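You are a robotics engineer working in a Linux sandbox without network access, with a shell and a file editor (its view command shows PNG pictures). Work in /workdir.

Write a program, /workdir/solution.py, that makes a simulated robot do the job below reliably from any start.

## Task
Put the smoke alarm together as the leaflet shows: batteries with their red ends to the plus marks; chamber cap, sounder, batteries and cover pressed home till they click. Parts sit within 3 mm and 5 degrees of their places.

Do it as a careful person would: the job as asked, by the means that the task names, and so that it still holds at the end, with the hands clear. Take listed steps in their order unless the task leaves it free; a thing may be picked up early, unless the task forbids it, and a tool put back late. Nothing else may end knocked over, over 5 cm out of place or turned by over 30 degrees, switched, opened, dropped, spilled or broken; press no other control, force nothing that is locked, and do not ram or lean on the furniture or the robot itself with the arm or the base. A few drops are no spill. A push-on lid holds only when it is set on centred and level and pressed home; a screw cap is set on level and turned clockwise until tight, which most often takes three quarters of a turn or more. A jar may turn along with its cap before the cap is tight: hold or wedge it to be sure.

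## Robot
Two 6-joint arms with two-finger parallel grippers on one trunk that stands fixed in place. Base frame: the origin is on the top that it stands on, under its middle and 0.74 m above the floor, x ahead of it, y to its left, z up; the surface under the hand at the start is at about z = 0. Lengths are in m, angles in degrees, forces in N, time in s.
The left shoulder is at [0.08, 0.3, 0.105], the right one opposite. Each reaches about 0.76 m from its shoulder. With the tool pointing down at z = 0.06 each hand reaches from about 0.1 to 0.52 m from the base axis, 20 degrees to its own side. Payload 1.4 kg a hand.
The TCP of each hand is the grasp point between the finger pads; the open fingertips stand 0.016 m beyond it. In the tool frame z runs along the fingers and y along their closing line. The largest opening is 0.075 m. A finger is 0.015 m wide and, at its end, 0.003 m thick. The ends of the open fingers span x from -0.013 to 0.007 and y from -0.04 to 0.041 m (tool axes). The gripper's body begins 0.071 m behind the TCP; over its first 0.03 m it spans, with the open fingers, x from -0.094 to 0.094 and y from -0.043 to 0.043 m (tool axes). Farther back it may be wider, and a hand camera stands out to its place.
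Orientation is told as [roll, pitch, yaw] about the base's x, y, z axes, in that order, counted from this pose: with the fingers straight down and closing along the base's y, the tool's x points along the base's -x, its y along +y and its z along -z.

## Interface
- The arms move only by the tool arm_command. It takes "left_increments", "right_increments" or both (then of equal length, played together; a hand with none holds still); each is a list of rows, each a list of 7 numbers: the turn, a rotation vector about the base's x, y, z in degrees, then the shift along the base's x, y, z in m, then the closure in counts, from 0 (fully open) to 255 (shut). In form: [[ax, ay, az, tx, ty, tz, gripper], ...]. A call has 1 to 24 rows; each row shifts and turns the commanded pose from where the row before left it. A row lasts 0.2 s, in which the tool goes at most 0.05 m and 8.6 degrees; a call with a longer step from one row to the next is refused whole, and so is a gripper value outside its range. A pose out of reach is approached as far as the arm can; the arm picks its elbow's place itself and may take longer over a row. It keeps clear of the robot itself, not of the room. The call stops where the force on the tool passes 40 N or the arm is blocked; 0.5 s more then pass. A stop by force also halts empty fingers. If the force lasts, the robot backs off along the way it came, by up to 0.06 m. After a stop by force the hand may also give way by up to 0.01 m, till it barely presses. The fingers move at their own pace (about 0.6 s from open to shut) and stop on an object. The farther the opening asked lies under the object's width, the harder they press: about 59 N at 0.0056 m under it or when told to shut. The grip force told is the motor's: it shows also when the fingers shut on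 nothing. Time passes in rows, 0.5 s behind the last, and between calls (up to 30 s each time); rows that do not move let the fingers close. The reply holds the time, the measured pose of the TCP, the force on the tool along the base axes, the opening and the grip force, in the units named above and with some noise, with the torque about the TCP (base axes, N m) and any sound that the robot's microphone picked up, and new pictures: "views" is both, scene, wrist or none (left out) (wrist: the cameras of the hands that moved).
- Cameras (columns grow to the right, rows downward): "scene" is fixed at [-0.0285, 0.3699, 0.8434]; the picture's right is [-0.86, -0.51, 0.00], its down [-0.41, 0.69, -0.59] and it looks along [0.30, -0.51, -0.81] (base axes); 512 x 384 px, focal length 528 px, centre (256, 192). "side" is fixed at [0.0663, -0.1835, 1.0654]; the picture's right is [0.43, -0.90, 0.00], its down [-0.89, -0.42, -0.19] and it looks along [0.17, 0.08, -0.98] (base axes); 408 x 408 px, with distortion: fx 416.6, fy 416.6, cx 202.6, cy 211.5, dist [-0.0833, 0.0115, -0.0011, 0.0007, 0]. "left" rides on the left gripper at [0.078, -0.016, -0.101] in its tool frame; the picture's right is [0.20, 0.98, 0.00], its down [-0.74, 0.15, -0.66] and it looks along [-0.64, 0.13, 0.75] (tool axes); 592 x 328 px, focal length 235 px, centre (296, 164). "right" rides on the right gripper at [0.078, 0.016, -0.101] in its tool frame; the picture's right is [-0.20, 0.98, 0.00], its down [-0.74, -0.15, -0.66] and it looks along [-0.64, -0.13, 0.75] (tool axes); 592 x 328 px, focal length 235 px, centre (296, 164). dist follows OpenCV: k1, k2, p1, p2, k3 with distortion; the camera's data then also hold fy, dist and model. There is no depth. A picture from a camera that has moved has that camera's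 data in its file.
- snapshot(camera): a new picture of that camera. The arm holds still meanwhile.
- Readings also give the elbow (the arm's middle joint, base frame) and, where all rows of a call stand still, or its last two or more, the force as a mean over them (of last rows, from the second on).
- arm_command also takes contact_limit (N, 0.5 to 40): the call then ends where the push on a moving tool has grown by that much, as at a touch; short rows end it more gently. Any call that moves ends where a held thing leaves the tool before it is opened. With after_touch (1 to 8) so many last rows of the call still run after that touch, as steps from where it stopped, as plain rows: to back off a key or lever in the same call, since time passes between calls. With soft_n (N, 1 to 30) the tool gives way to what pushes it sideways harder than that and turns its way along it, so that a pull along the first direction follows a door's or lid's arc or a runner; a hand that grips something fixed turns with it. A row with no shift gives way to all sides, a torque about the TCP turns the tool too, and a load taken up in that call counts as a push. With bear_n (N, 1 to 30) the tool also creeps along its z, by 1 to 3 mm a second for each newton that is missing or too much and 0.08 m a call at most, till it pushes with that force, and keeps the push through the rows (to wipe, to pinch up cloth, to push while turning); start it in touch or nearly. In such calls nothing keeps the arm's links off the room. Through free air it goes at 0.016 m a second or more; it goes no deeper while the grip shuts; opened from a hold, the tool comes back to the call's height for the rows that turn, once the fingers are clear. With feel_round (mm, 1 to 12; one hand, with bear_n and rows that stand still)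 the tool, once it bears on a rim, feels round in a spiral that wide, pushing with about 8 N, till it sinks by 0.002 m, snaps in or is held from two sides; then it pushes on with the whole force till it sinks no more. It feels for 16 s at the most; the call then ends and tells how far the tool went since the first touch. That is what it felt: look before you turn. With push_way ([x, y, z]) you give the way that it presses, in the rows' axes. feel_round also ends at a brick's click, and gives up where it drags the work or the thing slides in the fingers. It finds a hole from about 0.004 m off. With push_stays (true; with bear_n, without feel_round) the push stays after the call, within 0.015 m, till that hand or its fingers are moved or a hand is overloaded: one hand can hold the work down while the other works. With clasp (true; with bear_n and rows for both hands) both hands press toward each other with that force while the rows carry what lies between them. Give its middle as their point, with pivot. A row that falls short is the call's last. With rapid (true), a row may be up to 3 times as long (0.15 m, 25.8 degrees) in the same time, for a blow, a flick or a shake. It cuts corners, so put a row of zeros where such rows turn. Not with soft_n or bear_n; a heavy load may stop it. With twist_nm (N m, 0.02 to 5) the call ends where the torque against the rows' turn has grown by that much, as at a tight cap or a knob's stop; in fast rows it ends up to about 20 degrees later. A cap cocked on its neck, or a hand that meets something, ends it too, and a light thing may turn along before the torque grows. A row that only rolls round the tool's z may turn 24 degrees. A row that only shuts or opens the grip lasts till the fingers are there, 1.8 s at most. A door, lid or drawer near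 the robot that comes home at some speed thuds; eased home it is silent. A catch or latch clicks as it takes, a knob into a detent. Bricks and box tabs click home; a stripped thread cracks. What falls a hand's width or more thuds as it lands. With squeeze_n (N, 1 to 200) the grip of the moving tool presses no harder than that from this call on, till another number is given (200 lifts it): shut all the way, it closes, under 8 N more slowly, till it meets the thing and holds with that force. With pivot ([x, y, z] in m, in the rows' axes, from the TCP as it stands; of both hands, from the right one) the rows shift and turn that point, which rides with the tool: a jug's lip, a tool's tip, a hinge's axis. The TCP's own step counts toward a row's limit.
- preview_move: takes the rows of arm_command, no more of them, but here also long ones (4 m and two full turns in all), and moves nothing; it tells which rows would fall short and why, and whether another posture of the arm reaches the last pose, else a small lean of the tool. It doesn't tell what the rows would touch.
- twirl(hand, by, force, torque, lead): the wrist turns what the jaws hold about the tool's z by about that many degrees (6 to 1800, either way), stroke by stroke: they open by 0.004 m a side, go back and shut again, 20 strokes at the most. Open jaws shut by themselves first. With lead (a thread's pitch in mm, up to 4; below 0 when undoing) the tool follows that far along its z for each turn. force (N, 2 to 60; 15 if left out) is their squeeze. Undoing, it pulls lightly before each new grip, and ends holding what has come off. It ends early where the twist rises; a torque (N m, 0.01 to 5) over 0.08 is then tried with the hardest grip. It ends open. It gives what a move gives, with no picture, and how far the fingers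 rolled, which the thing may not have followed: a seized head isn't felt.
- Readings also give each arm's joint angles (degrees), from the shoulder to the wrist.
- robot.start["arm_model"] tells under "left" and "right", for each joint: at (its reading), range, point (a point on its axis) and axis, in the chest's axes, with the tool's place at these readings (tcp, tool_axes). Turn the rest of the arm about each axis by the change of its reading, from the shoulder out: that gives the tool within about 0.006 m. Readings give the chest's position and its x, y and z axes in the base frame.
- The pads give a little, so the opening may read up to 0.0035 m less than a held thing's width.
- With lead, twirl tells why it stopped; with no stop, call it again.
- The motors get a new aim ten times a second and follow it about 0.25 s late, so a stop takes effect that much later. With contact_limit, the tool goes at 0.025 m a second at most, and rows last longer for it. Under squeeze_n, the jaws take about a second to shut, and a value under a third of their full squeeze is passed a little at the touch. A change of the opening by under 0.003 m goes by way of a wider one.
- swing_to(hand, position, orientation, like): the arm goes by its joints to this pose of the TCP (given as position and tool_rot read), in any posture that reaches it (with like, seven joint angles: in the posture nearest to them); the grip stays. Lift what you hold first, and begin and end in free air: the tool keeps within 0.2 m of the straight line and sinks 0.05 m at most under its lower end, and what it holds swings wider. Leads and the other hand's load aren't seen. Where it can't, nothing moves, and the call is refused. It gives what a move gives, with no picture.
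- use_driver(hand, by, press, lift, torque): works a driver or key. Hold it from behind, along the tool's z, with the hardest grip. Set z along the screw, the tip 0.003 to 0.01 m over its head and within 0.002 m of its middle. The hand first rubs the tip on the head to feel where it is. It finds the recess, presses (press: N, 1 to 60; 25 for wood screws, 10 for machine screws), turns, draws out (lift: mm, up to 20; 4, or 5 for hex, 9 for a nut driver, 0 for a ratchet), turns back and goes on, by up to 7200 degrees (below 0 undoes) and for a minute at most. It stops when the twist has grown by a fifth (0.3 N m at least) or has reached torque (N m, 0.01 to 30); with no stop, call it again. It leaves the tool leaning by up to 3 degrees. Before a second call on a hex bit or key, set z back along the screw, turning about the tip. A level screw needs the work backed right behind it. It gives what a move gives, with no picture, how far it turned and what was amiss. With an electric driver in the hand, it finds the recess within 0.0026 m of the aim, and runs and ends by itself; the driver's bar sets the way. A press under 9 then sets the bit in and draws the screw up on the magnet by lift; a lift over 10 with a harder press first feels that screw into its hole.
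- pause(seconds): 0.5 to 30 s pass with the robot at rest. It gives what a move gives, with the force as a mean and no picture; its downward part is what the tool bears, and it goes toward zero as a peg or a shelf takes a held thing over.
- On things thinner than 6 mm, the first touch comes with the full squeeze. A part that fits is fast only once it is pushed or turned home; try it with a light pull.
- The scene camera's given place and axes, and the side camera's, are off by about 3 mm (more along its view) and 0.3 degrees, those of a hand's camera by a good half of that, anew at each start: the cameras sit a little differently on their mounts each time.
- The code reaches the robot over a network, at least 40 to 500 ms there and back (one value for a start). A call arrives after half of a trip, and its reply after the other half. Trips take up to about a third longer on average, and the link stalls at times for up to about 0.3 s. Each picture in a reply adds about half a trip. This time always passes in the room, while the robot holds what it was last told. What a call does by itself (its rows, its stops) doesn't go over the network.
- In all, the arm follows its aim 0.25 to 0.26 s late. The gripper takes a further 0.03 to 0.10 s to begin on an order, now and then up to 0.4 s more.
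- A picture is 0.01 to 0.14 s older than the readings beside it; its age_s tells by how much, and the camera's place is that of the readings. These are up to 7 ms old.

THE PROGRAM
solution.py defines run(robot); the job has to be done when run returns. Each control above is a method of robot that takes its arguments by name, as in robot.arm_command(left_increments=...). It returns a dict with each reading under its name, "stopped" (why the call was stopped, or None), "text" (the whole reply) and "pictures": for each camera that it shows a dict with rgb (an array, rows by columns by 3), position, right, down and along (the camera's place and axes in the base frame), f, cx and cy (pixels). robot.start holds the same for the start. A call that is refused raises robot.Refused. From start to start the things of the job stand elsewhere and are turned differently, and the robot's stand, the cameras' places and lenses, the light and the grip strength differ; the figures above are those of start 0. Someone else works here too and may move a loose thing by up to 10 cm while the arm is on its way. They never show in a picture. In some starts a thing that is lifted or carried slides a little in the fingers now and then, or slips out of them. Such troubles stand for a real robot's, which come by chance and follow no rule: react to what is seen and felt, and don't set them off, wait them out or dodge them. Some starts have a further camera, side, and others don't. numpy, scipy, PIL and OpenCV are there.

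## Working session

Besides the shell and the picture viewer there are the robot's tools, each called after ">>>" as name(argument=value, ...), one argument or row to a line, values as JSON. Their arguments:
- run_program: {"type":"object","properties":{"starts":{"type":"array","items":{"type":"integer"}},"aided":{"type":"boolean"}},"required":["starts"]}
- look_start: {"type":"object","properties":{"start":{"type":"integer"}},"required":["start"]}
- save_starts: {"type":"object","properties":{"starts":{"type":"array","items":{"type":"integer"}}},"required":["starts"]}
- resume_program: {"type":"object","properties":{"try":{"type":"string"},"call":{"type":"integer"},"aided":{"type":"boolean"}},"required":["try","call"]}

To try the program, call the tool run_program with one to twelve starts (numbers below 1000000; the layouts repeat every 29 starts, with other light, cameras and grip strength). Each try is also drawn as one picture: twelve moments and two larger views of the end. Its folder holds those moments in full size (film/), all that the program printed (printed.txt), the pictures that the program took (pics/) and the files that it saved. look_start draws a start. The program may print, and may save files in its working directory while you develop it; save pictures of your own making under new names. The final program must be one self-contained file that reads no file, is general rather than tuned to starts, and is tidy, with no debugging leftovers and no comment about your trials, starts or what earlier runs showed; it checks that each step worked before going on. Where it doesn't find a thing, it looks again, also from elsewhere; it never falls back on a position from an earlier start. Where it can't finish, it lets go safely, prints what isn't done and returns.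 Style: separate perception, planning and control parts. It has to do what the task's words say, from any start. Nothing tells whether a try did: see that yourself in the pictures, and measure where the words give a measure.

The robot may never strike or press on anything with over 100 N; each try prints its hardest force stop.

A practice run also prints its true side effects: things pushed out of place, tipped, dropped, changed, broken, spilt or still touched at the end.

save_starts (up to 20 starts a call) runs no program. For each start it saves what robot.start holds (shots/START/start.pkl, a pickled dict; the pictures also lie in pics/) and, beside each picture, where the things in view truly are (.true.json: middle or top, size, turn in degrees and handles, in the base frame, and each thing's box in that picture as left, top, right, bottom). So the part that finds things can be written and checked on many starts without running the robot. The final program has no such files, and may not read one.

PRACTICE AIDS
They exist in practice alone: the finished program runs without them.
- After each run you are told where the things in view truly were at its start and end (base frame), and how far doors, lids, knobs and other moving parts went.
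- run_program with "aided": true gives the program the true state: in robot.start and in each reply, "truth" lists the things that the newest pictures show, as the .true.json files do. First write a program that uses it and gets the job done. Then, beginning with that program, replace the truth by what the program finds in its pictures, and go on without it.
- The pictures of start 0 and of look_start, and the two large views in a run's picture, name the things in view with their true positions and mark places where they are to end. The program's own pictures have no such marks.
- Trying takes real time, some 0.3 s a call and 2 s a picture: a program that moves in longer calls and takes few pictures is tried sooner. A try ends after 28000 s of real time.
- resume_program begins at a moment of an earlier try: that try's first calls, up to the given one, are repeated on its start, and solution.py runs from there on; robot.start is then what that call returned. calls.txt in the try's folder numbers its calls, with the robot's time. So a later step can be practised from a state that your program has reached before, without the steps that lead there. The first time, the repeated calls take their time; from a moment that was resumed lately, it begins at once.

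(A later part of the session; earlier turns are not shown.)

```bash
cd /workdir && cat src/d_planning.py
```

```text
from c_perception import *  # BUILD-DROP


# =============================================================================
# Planning
# =============================================================================

CRUISE = 58.0
NO_LOAD = np.zeros((0, 4))


class Item:
    """A loose thing and what is known of it.

    T is its pose, or None while that is unknown; doubt tells how far off that may be, and
    trust how well the pictures bear it out. Misses are places where it was sought in vain,
    failures are postures in which it could not be taken up or put in.
    """

    def __init__(self, thing):
        self.thing, self.T, self.trust, self.doubt = thing, None, 0.0, np.inf
        self.fitted, self.misses, self.failures = False, [], []

    def lose(self, last_pose):
        self.T, self.trust = None, 0.0
        self.misses.append(last_pose)

    def seen(self, T, trust, doubt):
        if self.T is not None and self.thing.round:
            T = standing(*T[:2, 3], heading(self.T[:3, X]), T[Z, 3])
        self.T, self.trust, self.doubt = T, trust, doubt


class Bench:
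    """What is known of the room."""

    def __init__(self, arms):
        self.arms, self.base, self.leaflet = arms, None, None
        self.items = [Item(part) for part, _, _ in STEPS] + [Item(BATTERY_REST)]

    def take_stock(self, views):
        """Brings the leaflet and the loose items up to date with new views."""
        views = [view.behind(ROBOT_FEET + placed(self.assembly().solids, self.base)) for view in views]
        if self.leaflet is None:
            self.leaflet = find_leaflet(views, self.base)
        else:
            near = [view for view in views if view.doubt(apply(self.leaflet, SHEET[:3, 3])) < 9]
            T, share = fit(near, LEAFLET, self.leaflet, (5, 5, 0.01, 0.01, 0.01, 1.5), (8, 5, 3, 2))
            self.leaflet = T if share > 0.7 else self.leaflet
        for view in views:
            self.match_up(view.behind([self.easel()]))

    def match_up(self, view):
        """Pairs the things that a view shows with the loose items, moving those that were believed elsewhere."""
        loose = [item for item in self.items if not item.fitted and all(item is not arm.item for arm in self.arms)]
        due = [item for item in loose if item.T is not None and view.sees(apply(item.T, item.thing.corners)).mean() > 0.8]
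        strays = []
        for thing, T, rating in find_things(view, self.base, [item.thing for item in loose]):
            doubt = view.doubt(T[:3, 3])
            near = [item for item in loose if item.thing is thing and item.T is not None
                    and distance(item.T, T) < 12 + doubt + item.doubt]
            if near:
                item = min(near, key=lambda item: distance(item.T, T))
                loose.remove(item)
                item.seen(T if doubt < item.doubt + 2 else item.T, max(rating, item.trust), min(doubt, item.doubt))
            else:
                strays.append((thing, T, rating, doubt))
        for item in set(due) & set(loose):
            item.trust -= 0.3
        for thing, T, rating, doubt in strays:
            item = min((item for item in loose if item.thing is thing), key=lambda item: item.trust)
            if rating > item.trust and (doubt < 7 or all(distance(T, miss) > 20 for miss in item.misses)):
                loose.remove(item)
                item.seen(T, rating, doubt)

    def fitted(self):
        return [item for item in self.items if item.fitted]

    def assembly(self):
        """The base with all that has been fitted to it, as one thing."""
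        members = [(BASE, np.eye(4))] + [(item.thing, inv(self.base) @ item.T) for item in self.fitted()]
        return Thing("alarm", [solid for thing, T in members for solid in placed(thing.solids, T)],
                     lambda eye: np.vstack([moved(thing.outline(apply(inv(T), eye)), T)
                                            for thing, T in members if thing in (BASE, CIRCUIT)]))

    def seat(self, host, place):
        return next((item.T for item in self.fitted() if item.thing is host), self.base) @ shift(*place)

    def easel(self):
        """The leaflet's easel, or all the room that it may take up while it has not been seen."""
        return ANY_EASEL.at(self.base) if self.leaflet is None else LEAFLET.solids[0].at(self.leaflet)

    def solids(self, without=None):
        """The base and all items."""
        return placed(BASE.solids, self.base) + [solid for item in self.items if item is not without and item.T is not None
                                                 for solid in placed(item.thing.solids, item.T)]

    def clearance(self, arm, joints, opening=None, load=None, without=None):
        """The gap between an arm and everything else, with the other arm parked, for each row of joint angles."""
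        opening = arm.opening if opening is None else opening
        centres, radii, links = arm.balls(joints, opening, load)
        gaps = centres[..., Z] - radii + np.where(radii < 12, 10, 0)
        for solid, margin in zip(placed(WALLS, self.base) + [self.easel()], (0, np.where(links < 2, -20, 0), 10)):
            gaps = np.minimum(gaps, solid.clearance(centres) - radii - margin)
        gaps, hand, big = np.minimum(gaps.min(-1), 2 * arm.body_room(joints, opening, load) - 3), links >= 2, radii > 11
        low, high = centres[..., hand, :].reshape(-1, 3).min(0) - 90, centres[..., hand, :].reshape(-1, 3).max(0) + 90
        for solids, balls in ((ROBOT_FEET, ~big), (self.solids(without), hand)):
            for solid in solids:
                if (solid.corners.max(0) > low).all() and (solid.corners.min(0) < high).all():
                    gaps = np.minimum(gaps, (solid.clearance(centres[..., balls, :]) - radii[balls]).min(-1))
        other = next(other for other in self.arms if other is not arm)
        theirs, sizes, _ = other.balls(other.home, OPENING, NO_LOAD)
        apart = norm(centres[..., radii > 9, None, :] - theirs[sizes > 9], axis=-1) - radii[radii > 9, None] - sizes[sizes > 9]
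        return np.minimum(gaps, apart.min((-1, -2)) - 20)


def load_balls(part, T):
    """Balls that cover the underside of a part at T, and points all over the rest of it."""
    grid = np.mgrid[-72:73:18, -72:73:18].reshape(2, -1).T
    inner = np.c_[grid, np.ones(len(grid))]
    inner = inner[np.min([solid.clearance(inner) for solid in part.solids], 0) < 0]
    hull = part.corners[ConvexHull(part.corners).vertices]
    points = np.vstack([hull[hull[:, Z] < 3], hull[hull[:, Z] >= 3][::3]])
    return np.vstack([np.c_[apply(T, inner + (0, 0, 9.5)), np.full(len(inner), 10.5)], np.c_[apply(T, points), np.zeros(len(points))]])


def between(start, end, step=2.5):
    count = int(np.abs((end - start) * (1, 1, 1, 0.7, 0.7, 0.35)).max() / step) + 1
    return start + (end - start) * np.linspace(0, 1, count + 1)[:, None]


def through(waypoints):
    return np.vstack([between(a, b, 0.5) for a, b in zip(waypoints, waypoints[1:])])


def leaning(arm, tools, most=30):
    """Joint angles for tool poses, each leaning outward as little as brings it within reach."""
    tools = np.asarray(tools)
    across = turn(Z, heading(apply(tools, -np.array(TCP_OFFSET)) - shoulder(arm.side)))[..., :3, Y]
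    joints = arm.solve(tools)
    for lean in range(3, most + 1, 3):
        short = joint_room(joints, slice(1, 4)) <= 4
        if short.any():
            joints = np.where(short[..., None], arm.solve(nudged(tools, np.concatenate([0 * across, -lean * across], -1))), joints)
    return joints


def underside(arm, joints):
    """The height of the lowest point of the hand and its load."""
    centres, radii, links = arm.balls(joints)
    return (centres[..., Z] - radii)[..., links >= 2].min(-1)


def withdrawn(arm, joints, radii, height):
    """The joint angles with the hand brought between two radii and its underside up to the height, or None."""
    T = arm.tool_at(joints)
    way = (apply(T, -np.array(TCP_OFFSET)) - shoulder(arm.side)) * (1, 1, 0)
    T = shift(*way * (np.clip(norm(way), *radii) / norm(way) - 1)) @ T
    for _ in range(2):
        T = shift(z=max(0, height - underside(arm, joints))) @ T
        joints = leaning(arm, T)
        if joint_room(joints) < 1:
            return None
    return joints


def drifts(bench, arm):
    """Steps aside that go with a rise, best first: none, unless that leads along the robot's body."""
    steps = np.vstack([(0, 0, 18)] + [ring_points(radius, 18, 8) for radius in (9, 20, 36)])
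    paths = leaning(arm, pose(position=steps[:, None] * np.linspace(0, 1, 6)[:, None]) @ arm.tool)
    gaps = bench.clearance(arm, np.nan_to_num(paths))
    merit = np.minimum(np.nan_to_num(arm.body_room(paths)), 14).mean(1) - 0.04 * norm(steps[:, :2], axis=1)
    merit += np.minimum(gaps.min(1) - min(gaps[0, 0] - 1, 6), 0)
    return steps[np.argsort(-merit)[:5]] * (1, 1, 0)


def headroom(bench, arm, joints, margin, drift=(0, 0, 0)):
    """Waypoints from a posture upward, as far as it takes for the hand to be well clear."""
    rises = np.arange(0, 127, 6)
    column = leaning(arm, shift(*np.outer(drift[:2], np.minimum(rises / 18, 1)), rises) @ arm.tool_at(joints))
    column[0] = joints
    column = column[np.cumprod(np.r_[1, joint_room(column[1:]) > 1]) > 0]
    gaps = bench.clearance(arm, column)
    column, gaps = (array[np.cumprod(gaps > min(gaps[0] - 3, 3)) > 0] for array in (column, gaps))
    merit = np.minimum(gaps, margin + 2) + np.minimum(underside(arm, column) - CRUISE, 0)
    return column[:np.argmax(merit > merit.max() - 1) + 1]


def crossings(bench, arm, ends, margin):
    """Sets of joint waypoints between two postures that lead over anything loose, the most direct first."""
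    gaps, heights, known = bench.clearance(arm, ends), underside(arm, ends), {}

    def free(a, b):
        key = (a.tobytes(), b.tobytes())
        if key not in known:
            path = between(a, b)
            away = np.abs(path[:, None] - ends).max(-1)
            known[key] = ((underside(arm, path) >= np.minimum(CRUISE - 2, (heights - 2 + away).min(-1))).all()
                          and (bench.clearance(arm, path) >= np.minimum(margin, (gaps - 2 + 0.3 * away).min(-1))).all())
        return known[key]

    def way_out(joints, radii, height):
        via = withdrawn(arm, joints, radii, height)
        for corner in (joints, withdrawn(arm, joints, (0, 999), height), withdrawn(arm, joints, radii, 0)):
            if via is not None and corner is not None and free(joints, corner) and free(corner, via):
                return [corner, via]

    options = [((least, most), height) for least in (0, 170) for most in (999, 380, 320, 260, 210, 170)
               for height in (0, 66, 80, 100, 125, 155)]
    for radii, height in sorted(options, key=lambda option: option[1] + max(0, 400 - option[0][1]) / 3 - option[0][0] / 99):
        out, back = way_out(ends[0], radii, height), way_out(ends[1], radii, height)
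        if out and back:
            a, b = out[-1], back[-1]
            for corner in (a, np.r_[a[0], b[1:]], np.r_[b[0], a[1:]]):
                if free(a, corner) and free(corner, b):
                    yield out + [corner] + back[::-1]
    vias = np.random.default_rng(0).uniform((-40, -45, 60, 0, 90, -100), (110, 30, 150, 40, 90, 100), (400, 6))
    vias[:, 3] += 180 - vias[:, 1] - vias[:, 2] - 10
    vias = vias[joint_room(vias) > 3]
    vias = vias[bench.clearance(arm, vias) > margin]
    firsts, lasts = ([via for via in vias[np.argsort(norm(vias - end, axis=1))[:60]] if free(end, via)][:12] for end in ends)
    for a, b in sorted(((a, b) for a in firsts for b in lasts), key=lambda pair: norm(pair[0] - pair[1])):
        if free(a, b):
            yield [a, b]


def plan_routes(bench, arm, goal, margin, barred):
    """Routes from where the arm is to the goal, each as legs of joint waypoints: up, across and down.

    None leads through a posture that is on the barred list by the time it is drawn.
    """
    def open_way(waypoints):
        return all(np.abs(through(waypoints) - posture).max(1).min() > 0.5 for posture in barred)

    down = headroom(bench, arm, goal, margin)[::-1]
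    for drift in drifts(bench, arm):
        up = headroom(bench, arm, arm.joints, margin, drift)
        for vias in crossings(bench, arm, np.array([up[-1], down[0]]), margin):
            corners = [up[-1]] + vias + [down[0]]
            legs = [up] + [np.array(pair) for pair in zip(corners, corners[1:])] + [down]
            if open_way(np.vstack(legs)):
                yield [leg for leg in legs if np.abs(leg[0] - leg[-1]).max() > 0.05]
            if not open_way([arm.aim, *up]):
                break


def viewpoints(bench, arm, target, distances, margin):
    """Reachable joint angles from which the wrist camera sees the target clear of the fingers."""
    bearing = heading(target - shoulder(arm.side))
    grid = np.meshgrid(np.arange(-100, 101, 25), (-10, 0, 15, 30, 45), distances, (-25, 0, 25))
    spin, pitch, distance, aside = (axis.ravel() for axis in grid)
    R = turn(Z, bearing) @ turn(Y, -pitch) @ tool_down(spin)
    sight = (arm.mount @ turn(Y, aside) @ turn(X, 14))[:, :3, Z]
    tools = pose(R[:, :3, :3], target) @ pose(position=-arm.mount[:3, 3] - distance[:, None] * sight)
    joints = arm.solve(tools)
    joints = joints[joint_room(joints) > 5]
    joints = joints[underside(arm, joints) > CRUISE]
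    return joints[bench.clearance(arm, joints) > margin] if len(joints) else joints


def next_viewpoint(arm, options, target, visited):
    """The option that shows the target well and differs most from the postures visited."""
    cameras = arm.tool_at(options) @ arm.mount
    merit = -0.25 * np.abs(norm(cameras[:, :3, 3] - target, axis=1) - (190 if arm.sightings else 250))
    merit -= 0.5 * np.abs(apply(inv(cameras), target)[:, X])
    if visited:
        merit += norm((options[:, None] - visited) * (1, 1, 1, 1, 1, 0.5), axis=-1).min(1)
    else:
        merit -= 0.3 * np.abs(options[:, 5])
    return options[np.argmax(merit)]


def table_spots(bench):
    """Places all over the part of the table where loose things may lie."""
    spots = apply(bench.base, np.c_[scattered((-360, -560), (330, 560), 700), np.full(700, 8)])
    return spots[np.min([solid.clearance(spots) for solid in placed(BASE.solids, bench.base) + ROBOT_FEET + [bench.easel()]], 0) > 0]


def in_sight(bench, arm, joints, spots):
    """Which spots the wrist camera shows well from a posture."""
    tool = arm.tool_at(joints)
    local = apply(inv(tool @ arm.mount), spots)
    blockers = placed(hand_solids(OPENING), tool) + [BASE.solids[0].at(bench.base), bench.easel()] + ROBOT_FEET
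    return ((np.abs(local[:, :2]) < local[:, Z:] * (1.05, 0.55)).all(1) & (norm(local, axis=1) < 450)
            & ~hidden(apply(tool, arm.mount[:3, 3]), spots, blockers, 8))


def lookout(bench, arm, spots, weights):
    """The posture from which the wrist camera shows most of the weighted spots."""
    random = np.random.default_rng(len(spots))
    targets = spots[np.argsort(-weights * random.random(len(spots)) / (200 + norm(spots - shoulder(arm.side), axis=1)))[:6]]
    options = [joints for target in targets for joints in random.permutation(viewpoints(bench, arm, target, (220, 280, 350), 18))[:15]]
    if not options:
        raise Setback("there is no place left for the %s camera to look from" % arm.name)
    return max(options, key=lambda joints: weights @ in_sight(bench, arm, joints, spots))


def ease(bench, arm, item, tools, opening, slack=0):
    """How easily each tool pose is reached from above; -inf where it is out of the question."""
    merit = np.full(len(tools), -np.inf)
    joints = arm.solve(tools)
    for rise, lean in ((0, 0), (15, 6), (CRUISE, 30)):
        chosen = np.flatnonzero(merit > -np.inf if rise else joint_room(joints) > 3 - slack)
        if len(chosen):
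            above = leaning(arm, shift(z=rise) @ tools[chosen], lean)
            gaps = bench.clearance(arm, np.nan_to_num(above), opening, NO_LOAD, item)
            rating = (np.minimum(gaps, 7) + np.minimum(joint_room(joints[chosen]), 12) / 3 - 0.015 * np.abs(joints[chosen, 5])
                      + np.minimum(guard_room(np.nan_to_num(above), opening) - 16, 0))
            rating[(gaps < 1.5 - slack) | (joint_room(above) <= 3 - slack)] = -np.inf
            merit[chosen] = np.minimum(merit[chosen], rating) if rise else rating
    return merit


def best_spin(bench, arm, item, T, grip, rooms):
    """The merit, pose and opening with which a part at T is best taken up or let go."""
    best = (-np.inf, T, 0)
    for room in rooms:
        opening, poses = min(grip.span + room, OPENING), T @ item.thing.spins
        merits = ease(bench, arm, item, poses @ grip.T, opening) - (rooms[0] - room) / 3
        for failed in item.failures:
            merits -= 12 * np.exp(-(norm(arm.solve(poses @ grip.T) - failed, axis=1) / 15) ** 2)
        k = np.argmax(np.nan_to_num(merits, nan=-np.inf))
        best = max(best, (merits[k], poses[k], opening), key=lambda choice: choice[0])
        if best[0] > 7:
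            break
    return best


class Transfer:
    """A way for an arm to take an item from where it lies to a goal: its seat, or another place on the table."""

    def __init__(self, arm, item, grip, start, opening, merit, goal=None):
        self.arm, self.item, self.grip, self.start, self.opening = arm, item, grip, start, opening
        self.merit, self.goal, self.final = merit, goal, False


def plan_picks(bench, arm, item, T, rank):
    """The ways to take up an item that lies at T with grips up to a rank, best first."""
    picks = []
    for grip in item.thing.grips:
        if grip.rank <= rank:
            merit, start, opening = best_spin(bench, arm, item, T, grip, (24, 16, 10))
            picks += [Transfer(arm, item, grip, start, opening, merit - grip.cost)] * bool(merit > -np.inf)
    return sorted(picks, key=lambda pick: -pick.merit)


def still_possible(bench, plan):
    """Whether a planned pick can be made where the item has turned out to lie."""
    return ease(bench, plan.arm, plan.item, (plan.item.T @ plan.grip.T)[None], plan.opening, slack=2)[0] > -np.inf


def plan_transfer(bench, picks, goal):
    """The best of the picks that also lets the item be put at the goal, or None."""
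    best = None
    for pick in picks:
        if best is None or pick.merit + 11 > best.merit:
            merit, T, _ = best_spin(bench, pick.arm, pick.item, goal @ inv(pick.grip.swing), pick.grip, (7,))
            if merit > -np.inf and (best is None or pick.merit + merit > best.merit):
                best = Transfer(pick.arm, pick.item, pick.grip, pick.start, pick.opening, pick.merit + merit, T @ pick.grip.swing)
    return best


def free_spots(bench, arm, item, origin):
    """Places on the table near the base with room for an item, those best in the arm's reach and nearest the origin first."""
    x, y = (axis.ravel() for axis in np.meshgrid(np.arange(-280, 141, 35), np.arange(-420, 421, 35)))
    spots = apply(bench.base, np.c_[x, y, np.full(len(x), 3)])
    room = np.min([solid.clearance(spots) for solid in bench.solids(item) + ROBOT_FEET + [bench.easel()]], 0) - item.thing.radius
    cost = (np.abs(norm((spots - shoulder(arm.side))[:, :2], axis=1) - 300) + 0.4 * norm(spots - origin[:3, 3], axis=1)
            - 2 * np.minimum(room, 40))
    return [spot[:2] for spot, free in zip(spots[np.argsort(cost)], room[np.argsort(cost)]) if free > 15]


def resting_places(bench, plan):
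    """Poses in which a held part can be put down, the handiest first."""
    places = [plan.start] + [standing(*spot, yaw) for spot in free_spots(bench, plan.arm, plan.item, plan.start)[:5]
                             for yaw in ([0] if plan.item.thing.round else (0, 90, 180, 270))]
    choices = [best_spin(bench, plan.arm, plan.item, T @ inv(plan.grip.swing), plan.grip, (7,)) for T in places]
    return [T @ plan.grip.swing for merit, T, _ in sorted(choices, key=lambda choice: -min(choice[0], 9)) if merit > -np.inf]


def plan_relay(bench, arm, item, seat, least):
    """A transfer by either arm to a place from which the given arm can take the item to its seat.

    Both transfers must have more than the least merit.
    """
    for rank in (ROUGH, AWKWARD):
        picks = [pick for carrier in bench.arms for pick in plan_picks(bench, carrier, item, item.T, rank)]
        if any(pick.merit > 2 for pick in picks):
            break
    for pick in picks:
        pick.merit += 4 * (pick.arm is arm)
    picks = sorted(picks, key=lambda pick: -pick.merit)[:6]
    plans = []
    for spot in free_spots(bench, arm, item, item.T)[:30] if picks else []:
        for yaw in [0] if item.thing.round else range(0, 360, 45):
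            T = standing(*spot, yaw)
            first = plan_transfer(bench, picks, T)
            second = first and plan_transfer(bench, plan_picks(bench, arm, item, T, FINE)[:3], seat)
            if second and min(first.merit, second.merit) > least:
                plans.append((first.merit + second.merit, first))
        if len(plans) > 1:
            break
    return max(plans, key=lambda plan: plan[0])[1] if plans else None


def plan_next(bench, arm, item, seat):
    """The transfer that takes an item to its seat or, failing that, nearer to it; or None."""
    plan = plan_transfer(bench, plan_picks(bench, arm, item, item.T, FINE), seat)
    if plan is None:
        return plan_relay(bench, arm, item, seat, -np.inf)
    plan.final = True
    return plan.merit < 7 and plan_relay(bench, arm, item, seat, plan.merit + 6) or plan
```

```bash
cd /workdir && cat src/b_things.py; cat devrun.py summ.py lv.py
```

```text
from a_geometry import *  # BUILD-DROP


# =============================================================================
# What the things look like
# =============================================================================
# An outline is an array with one row for each sample of an edge: its point, the
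# edge's direction, a direction across it, and weights on red, green and blue that
# grow that way (all zero where any change of colour will do).

ANY, LIGHTER, GREENER, REDDER, BLUER, WOODIER, BROWNER = (
    (0, 0, 0), (0, 1, 0), (-0.7, 1, -0.3), (1, -1, 0), (0, 0, 1), (0.7, 0.3, -1), (0.7, 0, -1))


def samples(points, along, across, change):
    return np.hstack(np.broadcast_arrays(points, along, across, change)).astype(float)


def line(start, end, across, count, change=ANY, spare=0.12):
    start, way = np.array(start, float), np.subtract(end, start)
    points = start + way * np.linspace(spare, 1 - spare, count)[:, None]
    return samples(points, way / norm(way), across, change)


def rectangle(x, y, half_x, half_y, z, count, change=ANY, spare=0.12):
    """Its colour change is the one met going outward."""
    corners = [(x + a * half_x, y + b * half_y, z) for a, b in ((1, -1), (1, 1), (-1, 1), (-1, -1))]
    ways = ((1, 0, 0), (0, 1, 0), (-1, 0, 0), (0, -1, 0))
    return np.vstack([line(corners[k], corners[(k + 1) % 4], ways[k], count, change, spare)
                      for k in range(4)])


def circle(radius, z, count, change=ANY, x=0.0, y=0.0):
    """Its colour change is the one met going outward."""
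    out = ring_points(1, 0, count)
    return samples(out * radius + (x, y, z), np.cross((0, 0, 1), out), out, change)


def facing(outline, eye):
    return ((eye - outline[:, :3]) * outline[:, 6:9]).sum(1) > 0


def near(outline, eye):
    return outline[facing(outline, eye)]


def far(outline, eye):
    return outline[~facing(outline, eye)]


def flanks(radius, zs, eye, count, change=ANY, x=0.0, y=0.0):
    """The two lines along which an upright cylinder stands out from what lies behind it."""
    way = eye - (x, y, 0)
    spread = np.degrees(np.arccos(min(1, radius / norm(way[:2]))))
    outs = [turn(Z, heading(way) + k * spread)[:3, X] for k in (-1, 1)]
    return np.vstack([line(*[out * radius + (x, y, z) for z in zs], out, count, change) for out in outs])


def silhouette(radius, zs, eye, count, change=ANY, x=0.0, y=0.0):
    return np.vstack([near(circle(radius, zs[0], count, change, x, y), eye),
                      far(circle(radius, zs[1], count, change, x, y), eye),
                      flanks(radius, zs, eye, int((zs[1] - zs[0]) / 3), change, x, y)])


def moved(outline, T):
    R = T[:3, :3].T
    return np.hstack([apply(T, outline[:, :3]), outline[:, 3:6] @ R, outline[:, 6:9] @ R, outline[:, 9:]])


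def less(change):
    return -np.array(change)


class Thing:
    """A rigid thing: its coloured solids and its outline as seen from an eye in its own frame."""

    def __init__(self, name, solids, outline=None, round=False):
        self.name, self.solids, self.outline, self.round = name, solids, outline, round
        self.corners = np.vstack([np.zeros(3)] + [solid.corners for solid in solids])
        self.height, self.radius = self.corners[:, Z].max(), norm(self.corners[:, :2], axis=1).max()


def fingers_outline(eye):
    edges = []
    for k in (-1, 1):
        for start, end, across, count in (
                ((8.5, 1.4, 11.1), (8.5, 4.9, -8), (0, k, 0), 12), ((8.5, 5, -12), (8.4, 21, -50), (0, k, 0), 12),
                ((8.5, 0.6, 11.1), (8.5, 2.4, 11.1), (0, 0, 1), 4), ((-4.6, -1, 10), (-20.1, -0.7, -7), (-1, 0, 0), 8),
                ((-21.9, -0.4, -9), (-45.8, 1.2, -36), (-1, 0, 0), 8)):
            edges.append(line(*(np.array([start, end]) + (0, OPENING / 2, 0)) * (1, k, 1), across, count))
    return np.vstack(edges)


OPEN_FINGERS = Thing("fingers", [], fingers_outline)

# The base: origin on the table under the middle of the white dish, plus marks toward -y.
BOARD_HALF, BOARD_TOP, FLANGE, FLOOR, RIM, BAY_X = (87.2, 109.1), 18.3, 22.3, 27.7, 30.8, 44.0
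PINS = ((-15, -12), (15, 46))
BOLTS = [(x, y) for x in (-73, 73) for y in (-94.9, 94.9)]


def base_outline(eye):
    rim = circle(66.8, RIM, 90, less(BLUER))
    steepness = ((rim[:, :3] - eye) * rim[:, 6:9]).sum(1) / (eye[Z] - RIM)
    edges = [far(rectangle(0, 0, *BOARD_HALF, BOARD_TOP, 36, less(WOODIER), 0.04), eye),
             near(rectangle(0, 0, *BOARD_HALF, 0.4, 16, less(WOODIER), 0.04), eye), rim[steepness > 0.45],
             far(circle(71.4, FLANGE, 90, WOODIER), eye), near(circle(71.4, BOARD_TOP, 90, WOODIER), eye)]
    edges += [far(circle(5.1, 23.3, 6, WOODIER, x, y), eye) for x, y in BOLTS] * 3
    for x in (-BAY_X, BAY_X):
        strip = np.vstack([rectangle(x, -10, 5.8, 6, FLOOR, 5, LIGHTER), rectangle(x, 5, 5.8, 9, FLOOR, 7, LIGHTER)])
        plus = rectangle(np.copysign(38.27, x), -36.45, 5.3, 5.3, FLOOR, 5, LIGHTER)
        edges += [strip[strip[:, 6] != 0], plus, line((x - 6, -3.1, FLOOR), (x + 6, -3.1, FLOOR), (0, -1, 0), 5, REDDER)]
    return np.vstack(edges)


BASE = Thing("base", [block((-87.2, 87.2), (-109.1, 109.1), (0, BOARD_TOP), "wood"),
                      drum(69, (BOARD_TOP, FLOOR - 0.2), "white")]
             + [block((x - 10, x + 10), (y - 3, y + 3), (FLOOR, 40)) for x in (-BAY_X, BAY_X) for y in (-17.6, 17.6)]
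             + [block((x - 6, x + 6), (y - 2, y + 2), (FLOOR, 45)) for x in (-BAY_X, BAY_X) for y in (-26.5, 26.5)]
             + [block((x - 6, x + 6), (-15, 15), (FLOOR - 1, FLOOR)) for x in (-BAY_X, BAY_X)]
             + [drum(2.4, (FLOOR, 40), x=x, y=y) for x, y in PINS], base_outline)


def tool_down(yaw, pitch=0):
    """The tool's orientation; a positive pitch swings the fingers away from the camera."""
    return turn(Z, yaw) @ turn(Y, -np.asarray(pitch)) @ DOWN


# A fine grip will put a part in; a rough one only moves it to another place on the table,
# and an awkward one does so where no other will.
FINE, ROUGH, AWKWARD = range(3)


class Grip:
    """A way to hold a part: where the fingertips go, how wide it is there, and how the tool stands.

    Fingers that come with a skew or a roll swing the part round as they close.
    """

    def __init__(self, tips, width, yaw, pitch, roll, skew, rank, cost):
        self.tips, self.width, self.rank = np.array(tips, float), width, rank
        self.span = (width + 8 * abs(np.sin(np.radians(skew)))) / np.cos(np.radians(skew))
        askew = shift(*tips) @ turn(Z, yaw + skew) @ turn(X, roll)
        self.T = askew @ tool_down(0, pitch) @ shift(-3, 0, -FINGERTIP)
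        self.swing = askew @ turn(Z, -yaw) @ shift(*-self.tips)
        self.cost = cost + 0.3 * min(abs(pitch), 30) + 0.1 * (abs(roll) + abs(skew)) + 2 * rank


def grips(tips, width, yaws=(0,), rank=FINE, rolls=(0,), skews=(0,), cost=0):
    return [Grip(tips, width, yaw, pitch, roll, skew, max(rank, abs(pitch) // 10 - 2), cost)
            for yaw in yaws for roll in rolls for skew in skews for pitch in range(-40, 41, 10)]


class Part(Thing):
    """A part of the alarm, with its origin under its middle, and how it is handled.

    lead_in: how far over its seat it first meets something; catch: how far over its seat
    it may come to rest when it has found its way in.
    """

    def __init__(self, name, solids, outline, grips, lead_in, catch, clicks=False, round=True):
        super().__init__(name, solids, outline, round)
        self.grips, self.lead_in, self.catch, self.clicks = grips, lead_in, catch, clicks
        self.spins = turn(Z, np.arange(0, 360, 15 if round else 360))
        self.in_hand = self.in_place = self

    def on_any_ground(self):
        """The part as it looks against something other than the table."""
        return Thing(self.name, self.solids, lambda eye: self.outline(eye) * np.repeat((1, 0), (9, 3)))


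CHAMBER_Y, POST_Y = -32.0, 32.0
CHIPS = ((-16, 14.45, 3.5), (-15, 1.45, 4.5), (14, 8.45, 5.5), (15, -4.55, 2.5))


def circuit_outline(eye):
    return np.vstack([far(rectangle(0, 0, 21, 53, 2, 22, less(GREENER), 0.05), eye),
                      near(rectangle(0, 0, 21, 53, 1.5, 22, less(GREENER), 0.05), eye),
                      *[circle(3.05, 2, 10, GREENER, x, y) for x, y in PINS],
                      circle(12.3, 26, 36, LIGHTER, y=CHAMBER_Y), far(circle(15.5, 24, 30, y=CHAMBER_Y), eye),
                      near(circle(18.7, 2, 30, GREENER, y=CHAMBER_Y), eye),
                      far(rectangle(0, 0, 7.05, 7.05, 6.2, 4, GREENER), eye),
                      far(circle(4.9, 6.8, 16, less(REDDER), y=POST_Y), eye)]
                     + [rectangle(x, y, 2, half, 3.1, 2, GREENER, 0.3) for x, y, half in CHIPS])


CIRCUIT = Part("circuit board",
               [block((-21, 21), (-53, 53), (0, 2), "green"), drum(15.5, (2, 24), "dark", y=CHAMBER_Y),
                drum(13.5, (24, 26), "dark", y=CHAMBER_Y), drum(18.7, (2, 7), "dark", y=CHAMBER_Y),
                block((-7, 7), (-7, 7), (2, 6.2)), drum(3.5, (6, 17)), drum(4.9, (2, 7), y=POST_Y)],
               circuit_outline,
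               grips((0, CHAMBER_Y, 12), 31, np.r_[-135:-44:15]) + grips((0, CHAMBER_Y, 12), 31, np.r_[45:136:15], cost=2)
               + grips((0, CHAMBER_Y, 18), 31, np.r_[-30:31:15, 150:211:15], ROUGH)
               + grips((0, 0, 3), 14, (90,), AWKWARD) + grips((0, POST_Y, 3), 10, np.r_[0:360:30], AWKWARD),
               lead_in=9, catch=4, round=False)


def screen_outline(eye):
    return np.vstack([near(circle(18.95, 0, 50, BROWNER), eye), far(circle(18.9, 9.4, 50, BROWNER), eye),
                      circle(16, 9.7, 50, less(BROWNER))])


SCREEN = Part("insect screen", [drum(18.9, (0, 9), "dark"), drum(18.9, (9, 9.5), "glint"), drum(15.5, (9, 9.6))],
              screen_outline, grips((0, 0, 2), 38), lead_in=19, catch=6)

CAP = Part("chamber cap", [drum(18.8, (0, 10.7), "dark"), drum(17.5, (10, 12), "dark")],
           lambda eye: silhouette(18.9, (0, 10.75), eye, 60, (1.4, 0.6, -2)), grips((0, 0, 3.5), 38), lead_in=10, catch=5, clicks=True)


def screen_rim(eye):
    rim = circle(16, 9.7, 70, LIGHTER)
    return rim[rim[:, 6:8] @ eye[:2] > 0.3 * norm(eye[:2])]


SCREEN.in_hand, SCREEN.in_place = SCREEN.on_any_ground(), Thing(SCREEN.name, [], screen_rim)
CAP.in_hand = CAP.in_place = CAP.on_any_ground()

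SOUNDER = Part("sounder", [drum(15, (0, 15), "cream"), drum(14, (15, 16), "cream"), drum(3.9, (15, 16.1))],
               lambda eye: np.vstack([silhouette(15.05, (0, 14.95), eye, 50), circle(3.87, 16.15, 20, BLUER)]),
               grips((0, 0, 4), 30), lead_in=6, catch=3.5, clicks=True)

PLUNGER = Part("plunger", [drum(8, (0, 41), "red"), drum(6.3, (41, 43), "red")],
               lambda eye: silhouette(8, (0, 41), eye, 30, less(REDDER)), grips((0, 0, 22), 16), lead_in=11, catch=5)

# A battery lies along its y, with the red end toward -y.
CELL_AXES = shift(z=7.3) @ turn(X, 90)


def battery_outline(eye):
    eye = apply(inv(CELL_AXES), eye)
    ends = [(11.8, (1, 0, -1), near), (23.75, less(REDDER), near), (-23.75, (-1, 0, 1), near if eye[Z] > -24 else far)]
    edges = [flanks(7.3, (-23, 11), eye, 14, less(BLUER)), flanks(7.3, (12, 23), eye, 4, less(REDDER))]
    for z, change, seen in ends + [(23.75, (1, 0, -1), far)] * int(eye[Z] > 24):
        edges.append(seen(circle(7.3, z, 24, change), eye))
        edges[-1][:, 6:9] = (0, 0, 1)
    return moved(np.vstack(edges), CELL_AXES)


BATTERY = Part("battery", placed([drum(7.3, (-23.75, 11.8), "blue"), drum(7.3, (11.8, 23.75), "red")], CELL_AXES),
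               battery_outline,
               grips((0, 0, 2.5), 14.5, (-90, 90)) + grips((0, -1, 3), 50, (0, 180), ROUGH)
               + [grip for y in (-14, 14) for grip in grips((0, y, 2.5), 14.5, (-90, 90), ROUGH)
                  + grips((0, y, 4), 14.5, (-90, 90), AWKWARD, (-10, 0, 10), (-32, -16, 0, 16, 32))],
               lead_in=15, catch=9, clicks=True, round=False)


def cover_outline(eye):
    top = circle(71, 37.8, 100, less(BLUER))
    return np.vstack([top if norm(eye[:2]) < 90 else far(top, eye),
                      far(circle(26.9, 52.2, 50, less(LIGHTER)), eye), near(circle(9.05, 54, 24, LIGHTER), eye)])


COVER = Part("cover", [drum(71, (0, 30)), drum(71, (30, 37.8), "white"), drum(69, (37, 40), "white"),
                       drum(26.9, (40, 52), "white"), drum(25, (52, 53.9), "white"), drum(9, (53, 54))],
             cover_outline, grips((0, 0, 42), 54), lead_in=12, catch=6.5, clicks=True)

# The steps of the leaflet: each part, and its seat on the base or on the circuit board.
STEPS = ((CIRCUIT, BASE, (0, 0, 30.7)), (SCREEN, CIRCUIT, (0, CHAMBER_Y, 7)), (CAP, CIRCUIT, (0, CHAMBER_Y, 16.5)),
         (SOUNDER, CIRCUIT, (0, POST_Y, 2)), (PLUNGER, CIRCUIT, (0, 0, 6.2)),
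         (BATTERY, BASE, (BAY_X, 1, 29.8)), (BATTERY, BASE, (-BAY_X, 1, 29.8)), (COVER, BASE, (0, 0, FLANGE)))

# The leaflet leans on an easel that faces its -x. The sheet's own x runs up its slope.
SHEET = shift(-96.4, 0, 5.4) @ turn(Y, -60)


def leaflet_outline(eye):
    return moved(np.vstack([line((0, -210.4, 0), (0, 210.4, 0), (1, 0, 0), 40, LIGHTER, 0.02)]
                           + [line((0, y, 0), (297, y, 0), (0, -y / 210, 0), 24, LIGHTER, 0.02) for y in (-210.4, 210.4)]), SHEET)


LEAFLET = Thing("leaflet", [Solid([(x, y, z) for y in (-210, 210) for x, z in ((-96, 0), (-96, 5), (54, 265), (97, 0))])],
                leaflet_outline)

# Fields on the sheet: from and to along x, from and to along y, and whether they are light or dark.
PRINT = ((2, 9, -205, 205, 1), (12, 85, 162, 205, 1), (12, 75, -52, 40, 1), (12, 85, -205, -150, 1), (275, 292, -205, -15, 1),
         (14, 76, -141, -60, -1), (18, 72, 60, 140, -1), (200, 248, 110, 185, -1), (186, 228, -198, -4, -1),
         (98, 138, 4, 196, -1), (-8, -30, -205, -70, -1), (-8, -30, -70, 70, -1), (-8, -30, 70, 205, -1))

BATTERY_REST = Thing("battery rest", [block((-34, 34), (-35, 35), (0, 6), "dark"), block((-25, 25), (-28, 28), (6, 11), "dark")])

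# The loose things in the order in which they are looked for: their main colour, the size
# and the height of its patch, and the least rating that counts as a find.
HALLMARKS = {COVER: ("white", 65, 38, 0.42), BATTERY: ("blue", 12, 10, 0.36), CIRCUIT: ("green", 30, 2, 0.36),
             BATTERY_REST: ("dark", 38, 6, 0.48), SOUNDER: ("cream", 15, 11, 0.38), PLUNGER: ("red", 12, 25, 0.5),
             SCREEN: ("glint", 26, 9, 0.475), CAP: ("dark", 19, 9, 0.44)}

# The surroundings in the frame of the base, and the robot's fixed parts in its own.
ANY_EASEL = Solid([(x, y, z) for y in (-370, 370) for x, z in ((105, 0), (220, 267), (425, 267), (425, 0))])
WALLS = [block((425, 900), (-2000, 2000), (0, 2000)), block((-2000, 2000), (610, 900), (0, 2000))]
ROBOT_FEET = [drum(60, (0, 70)), Solid(np.vstack([ring_points(42, 60, 8), ring_points(52, 600, 8, x=-220)]))] + [
    solid for y in (-300, 300) for solid in (drum(44, (0, 110), x=60, y=y), block((24, 96), (y - 100, y + 100), (0, 2)))]
"dev: logging proxy + truth helpers (truth is used for logging only)"
import sys;sys.path.insert(0,'/workdir/src');sys.path.insert(0,'/workdir')
from dv import *
from f_job import *
import traceback
LOG=[]
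TXT=open('dev.txt','w')
def say(*a): print(*a,file=TXT,flush=True)
class Proxy:
    def __init__(s,r,drop=()):
        s.r=r;s.start=dict(r.start);s.Refused=r.Refused;s.last=r.start;s.n=0;s.truth=r.start.get('truth');s.t=0
        s.start['pictures']={k:v for k,v in (r.start.get('pictures') or {}).items() if k not in drop}
    def __getattr__(s,name):
        def f(**k):
            s.n+=1
            d=getattr(s.r,name)(**k);s.t=d.get('t',s.t)
            if d.get('truth'): s.truth=d['truth']
            ex=[l for l in d['text'].split('\n') if l.strip() and not l.startswith(('left_','right_','chest','t:','stops so far')) and 'joints allow' not in l]
            if name!='snapshot' and (ex or d['stopped']) and not d['text'].startswith('every'): say('   !',s.n,name,d.get('stopped'),ex)
            return d
        return f
def dump(): pickle.dump(LOG,open('log.pkl','wb'))
import notes
ALL=dict(NAMES);ALL['battery rest']=BATTERY_REST
def hook(R,job):
    def near(th,T):
        c=[t for t in (R.truth or []) if ALL.get(t['name']) is th]
        return min(c,key=lambda t:norm(1000*np.array(t['centre'])-T[:3,3])) if c else None
    def tr(th,T):
        t=near(th,T)
        return 'true %s yaw %s tilt %s'%(apply(inv(job.bench.base),1000*np.array(t['centre'])).round(1),t['yaw'],t['tilt']) if t else ''
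    def stock():
        o=[]
        for it in job.bench.items:
            if it.fitted: continue
            nm=it.thing.name.split()[-1]
            if it.T is None: o.append(nm+':None');continue
            t=near(it.thing,it.T)
            e='%d'%norm(1000*np.array(t['centre'][:2])-it.T[:2,3]) if t else '?'
            if t and not it.thing.round and it.thing is not BATTERY_REST: e+='/%d'%wrapped(t['yaw']+90-heading(it.T[:3,0]))
            o.append('%s:%s(t%.1f,d%.0f)'%(nm,e,it.trust,it.doubt))
        t=[t for t in (R.truth or []) if t['name']=='leaflet']
        L=job.bench.leaflet
        o.append('leaflet:'+('None' if L is None else '%d'%norm(1000*np.array(t[0]['centre'][:2])-L[:2,3]) if t else '?'))
        return ' '.join(o)
    def keep(tag,name,v,T,**k): LOG.append(dict(tag=tag,name=name,pic=v.picture,C=v.T,blockers=[(s.corners.astype(np.float32),s.planes.astype(np.float32)) for s in v.blockers],T=T,n=R.n,base=job.bench.base,fitted=[(i.thing.name,i.T) for i in job.bench.fitted()],truth=R.truth,**k))
    def f(tag,*a):
        if tag=='look':
            it,v,T,sh=a;say(R.n,'look',it.thing.name,gap(it.T,T),'%.2f'%sh,tr(it.thing,T) if it.fitted else '');keep(tag,it.thing.name,v,T,guess=it.T,share=sh,seated=it.fitted)
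        elif tag=='hold':
            arm,v,T,sh=a;say(R.n,' hold',gap(arm.held,T),'%.2f'%sh,'at',T[:3,3],'open %.1f'%arm.opening,tr(arm.item.thing,arm.tool@T));keep(tag,arm.item.thing.name,v,T,guess=arm.held,mount=arm.mount,opening=arm.opening,share=sh)
        elif tag=='bearings':
            arm,v,C=a;say(R.n,' bearings',None if C is None else gap(arm.tool,C@inv(arm.mount)));keep(tag,arm.item and arm.item.thing.name,v,C)
        elif tag=='stock':
            say(R.n,'stock',a[0],stock())
            for v in a[1:]: keep('stock',a[0],v,None)
        elif tag=='barred':
            if a[0]: say(R.n,'barred',a[0])
        elif tag=='plan':
            p=a[0];B=inv(job.bench.base);say(R.n,'t=%.0f cpu=%.0f'%(R.t,time.process_time()),'PLAN',p.arm.name,p.item.thing.name,'final' if p.final else 'RELAY','from',apply(B,p.start[:3,3]).round(),'to',apply(B,p.goal[:3,3]).round(),'merit %.1f open %d tips'%(p.merit,p.opening),p.grip.tips,'cost',p.grip.cost)
        elif len(a)==2 and isinstance(a[0],Arm):
            arm,goal=a;B=inv(job.bench.base);P=B@arm.tool@arm.held;G=B@goal;say(R.n,'  ',tag,gap(G,P),'F',arm.force)
        else: say(R.n,tag,*a)
    notes.HOOK[0]=f
import b_things,io
THINGS={k:v for k,v in vars(b_things).items() if isinstance(v,Thing)}
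def checkpoint(job,R,extra=None):
    class P(pickle.Pickler):
        def persistent_id(s,o):
            if o is R: return 'R'
            if isinstance(o,Thing): return next((k for k,v in THINGS.items() if v is o),None)
    for a in job.bench.arms: a.pictures=None
    P(open(f'state_{R.n}.pkl','wb')).dump((job,extra,list(R.start['pictures'])));say('checkpoint',R.n)
def restore(path,R):
    class U(pickle.Unpickler):
        def persistent_load(s,k): return R if k=='R' else THINGS[k]
    job,extra,cams=U(open('/workdir/runs/'+path,'rb')).load()
    R.n=int(path.split('_')[-1][:-4]);R.start['pictures']=dict.fromkeys(cams);return job,extra
def report(job,R):
    t=R.snapshot(camera='scene').get('truth') or []
    say('TRUE',*['%s%s y%d t%d z%s;'%(x['name'].split()[-1],apply(inv(job.bench.base),1000*np.array(x['centre'])).round(),x['yaw'],x['tilt'],np.round(1000*np.array(x['foot_top_z']))) for x in t if x['name'] in NAMES and norm(1000*np.array(x['centre'])[:2]-job.bench.base[:2,3])<80])
def drive(robot,resume=None,drop=()):
    R=Proxy(robot,drop);job=None
    try:
        if resume: job,k0=restore(resume,R);hook(R,job)
        else: job=Job(R);hook(R,job);k0=0;job.prepare()
        for k,st in list(enumerate(STEPS))[k0:]:
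            k==7 and report(job,R);checkpoint(job,R,k);say('=====',st[0].name);job.install(*st)
        say('DONE')
    except Exception: say(traceback.format_exc());print('FAILED',traceback.format_exc().splitlines()[-1])
    try: job.finish();report(job,R);say('END calls',R.n,'t',R.t,'cpu',time.process_time())
    except Exception: say(traceback.format_exc())
    finally: dump()
import sys,glob,re
for d in sorted(glob.glob('/workdir/runs/%s_start*'%sys.argv[1]),key=lambda d:int(d.split('start')[-1])):
    t=open(d+'/dev.txt').read();s=int(d.split('start')[-1])
    print(s,'L%d'%(s%29),'DONE' if '\nDONE' in t else 'FAIL','snaps',t.count('heard: snap'),'relays',t.count('RELAY'),re.findall(r'END calls (\d+)',t),[re.sub(r'Setback: (the )?','',l).strip()[:60] for l in t.split('\n') if 'Setback:' in l][:8],[l.strip()[:110] for l in t.split('\n') if l.startswith('   !') and 'snap' not in l][:4])
from dv import *
def views(run):
    L=pickle.load(open(f'/workdir/runs/{run}/log.pkl','rb'))
    for l in L: l['v']=View(l['pic'],l['C'],[Solid(c,None,p) for c,p in l['blockers']])
    return L
TH={t.name:t for t in NAMES.values()}
def crop(l,box=(200,60,420,260),s=3,ov=True):
    it=[]
    if ov and l['tag'] in('look','hold'): it=[(TH[l['name']],l['T'])]
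    return overlay(l['v'],it,s,box)
```

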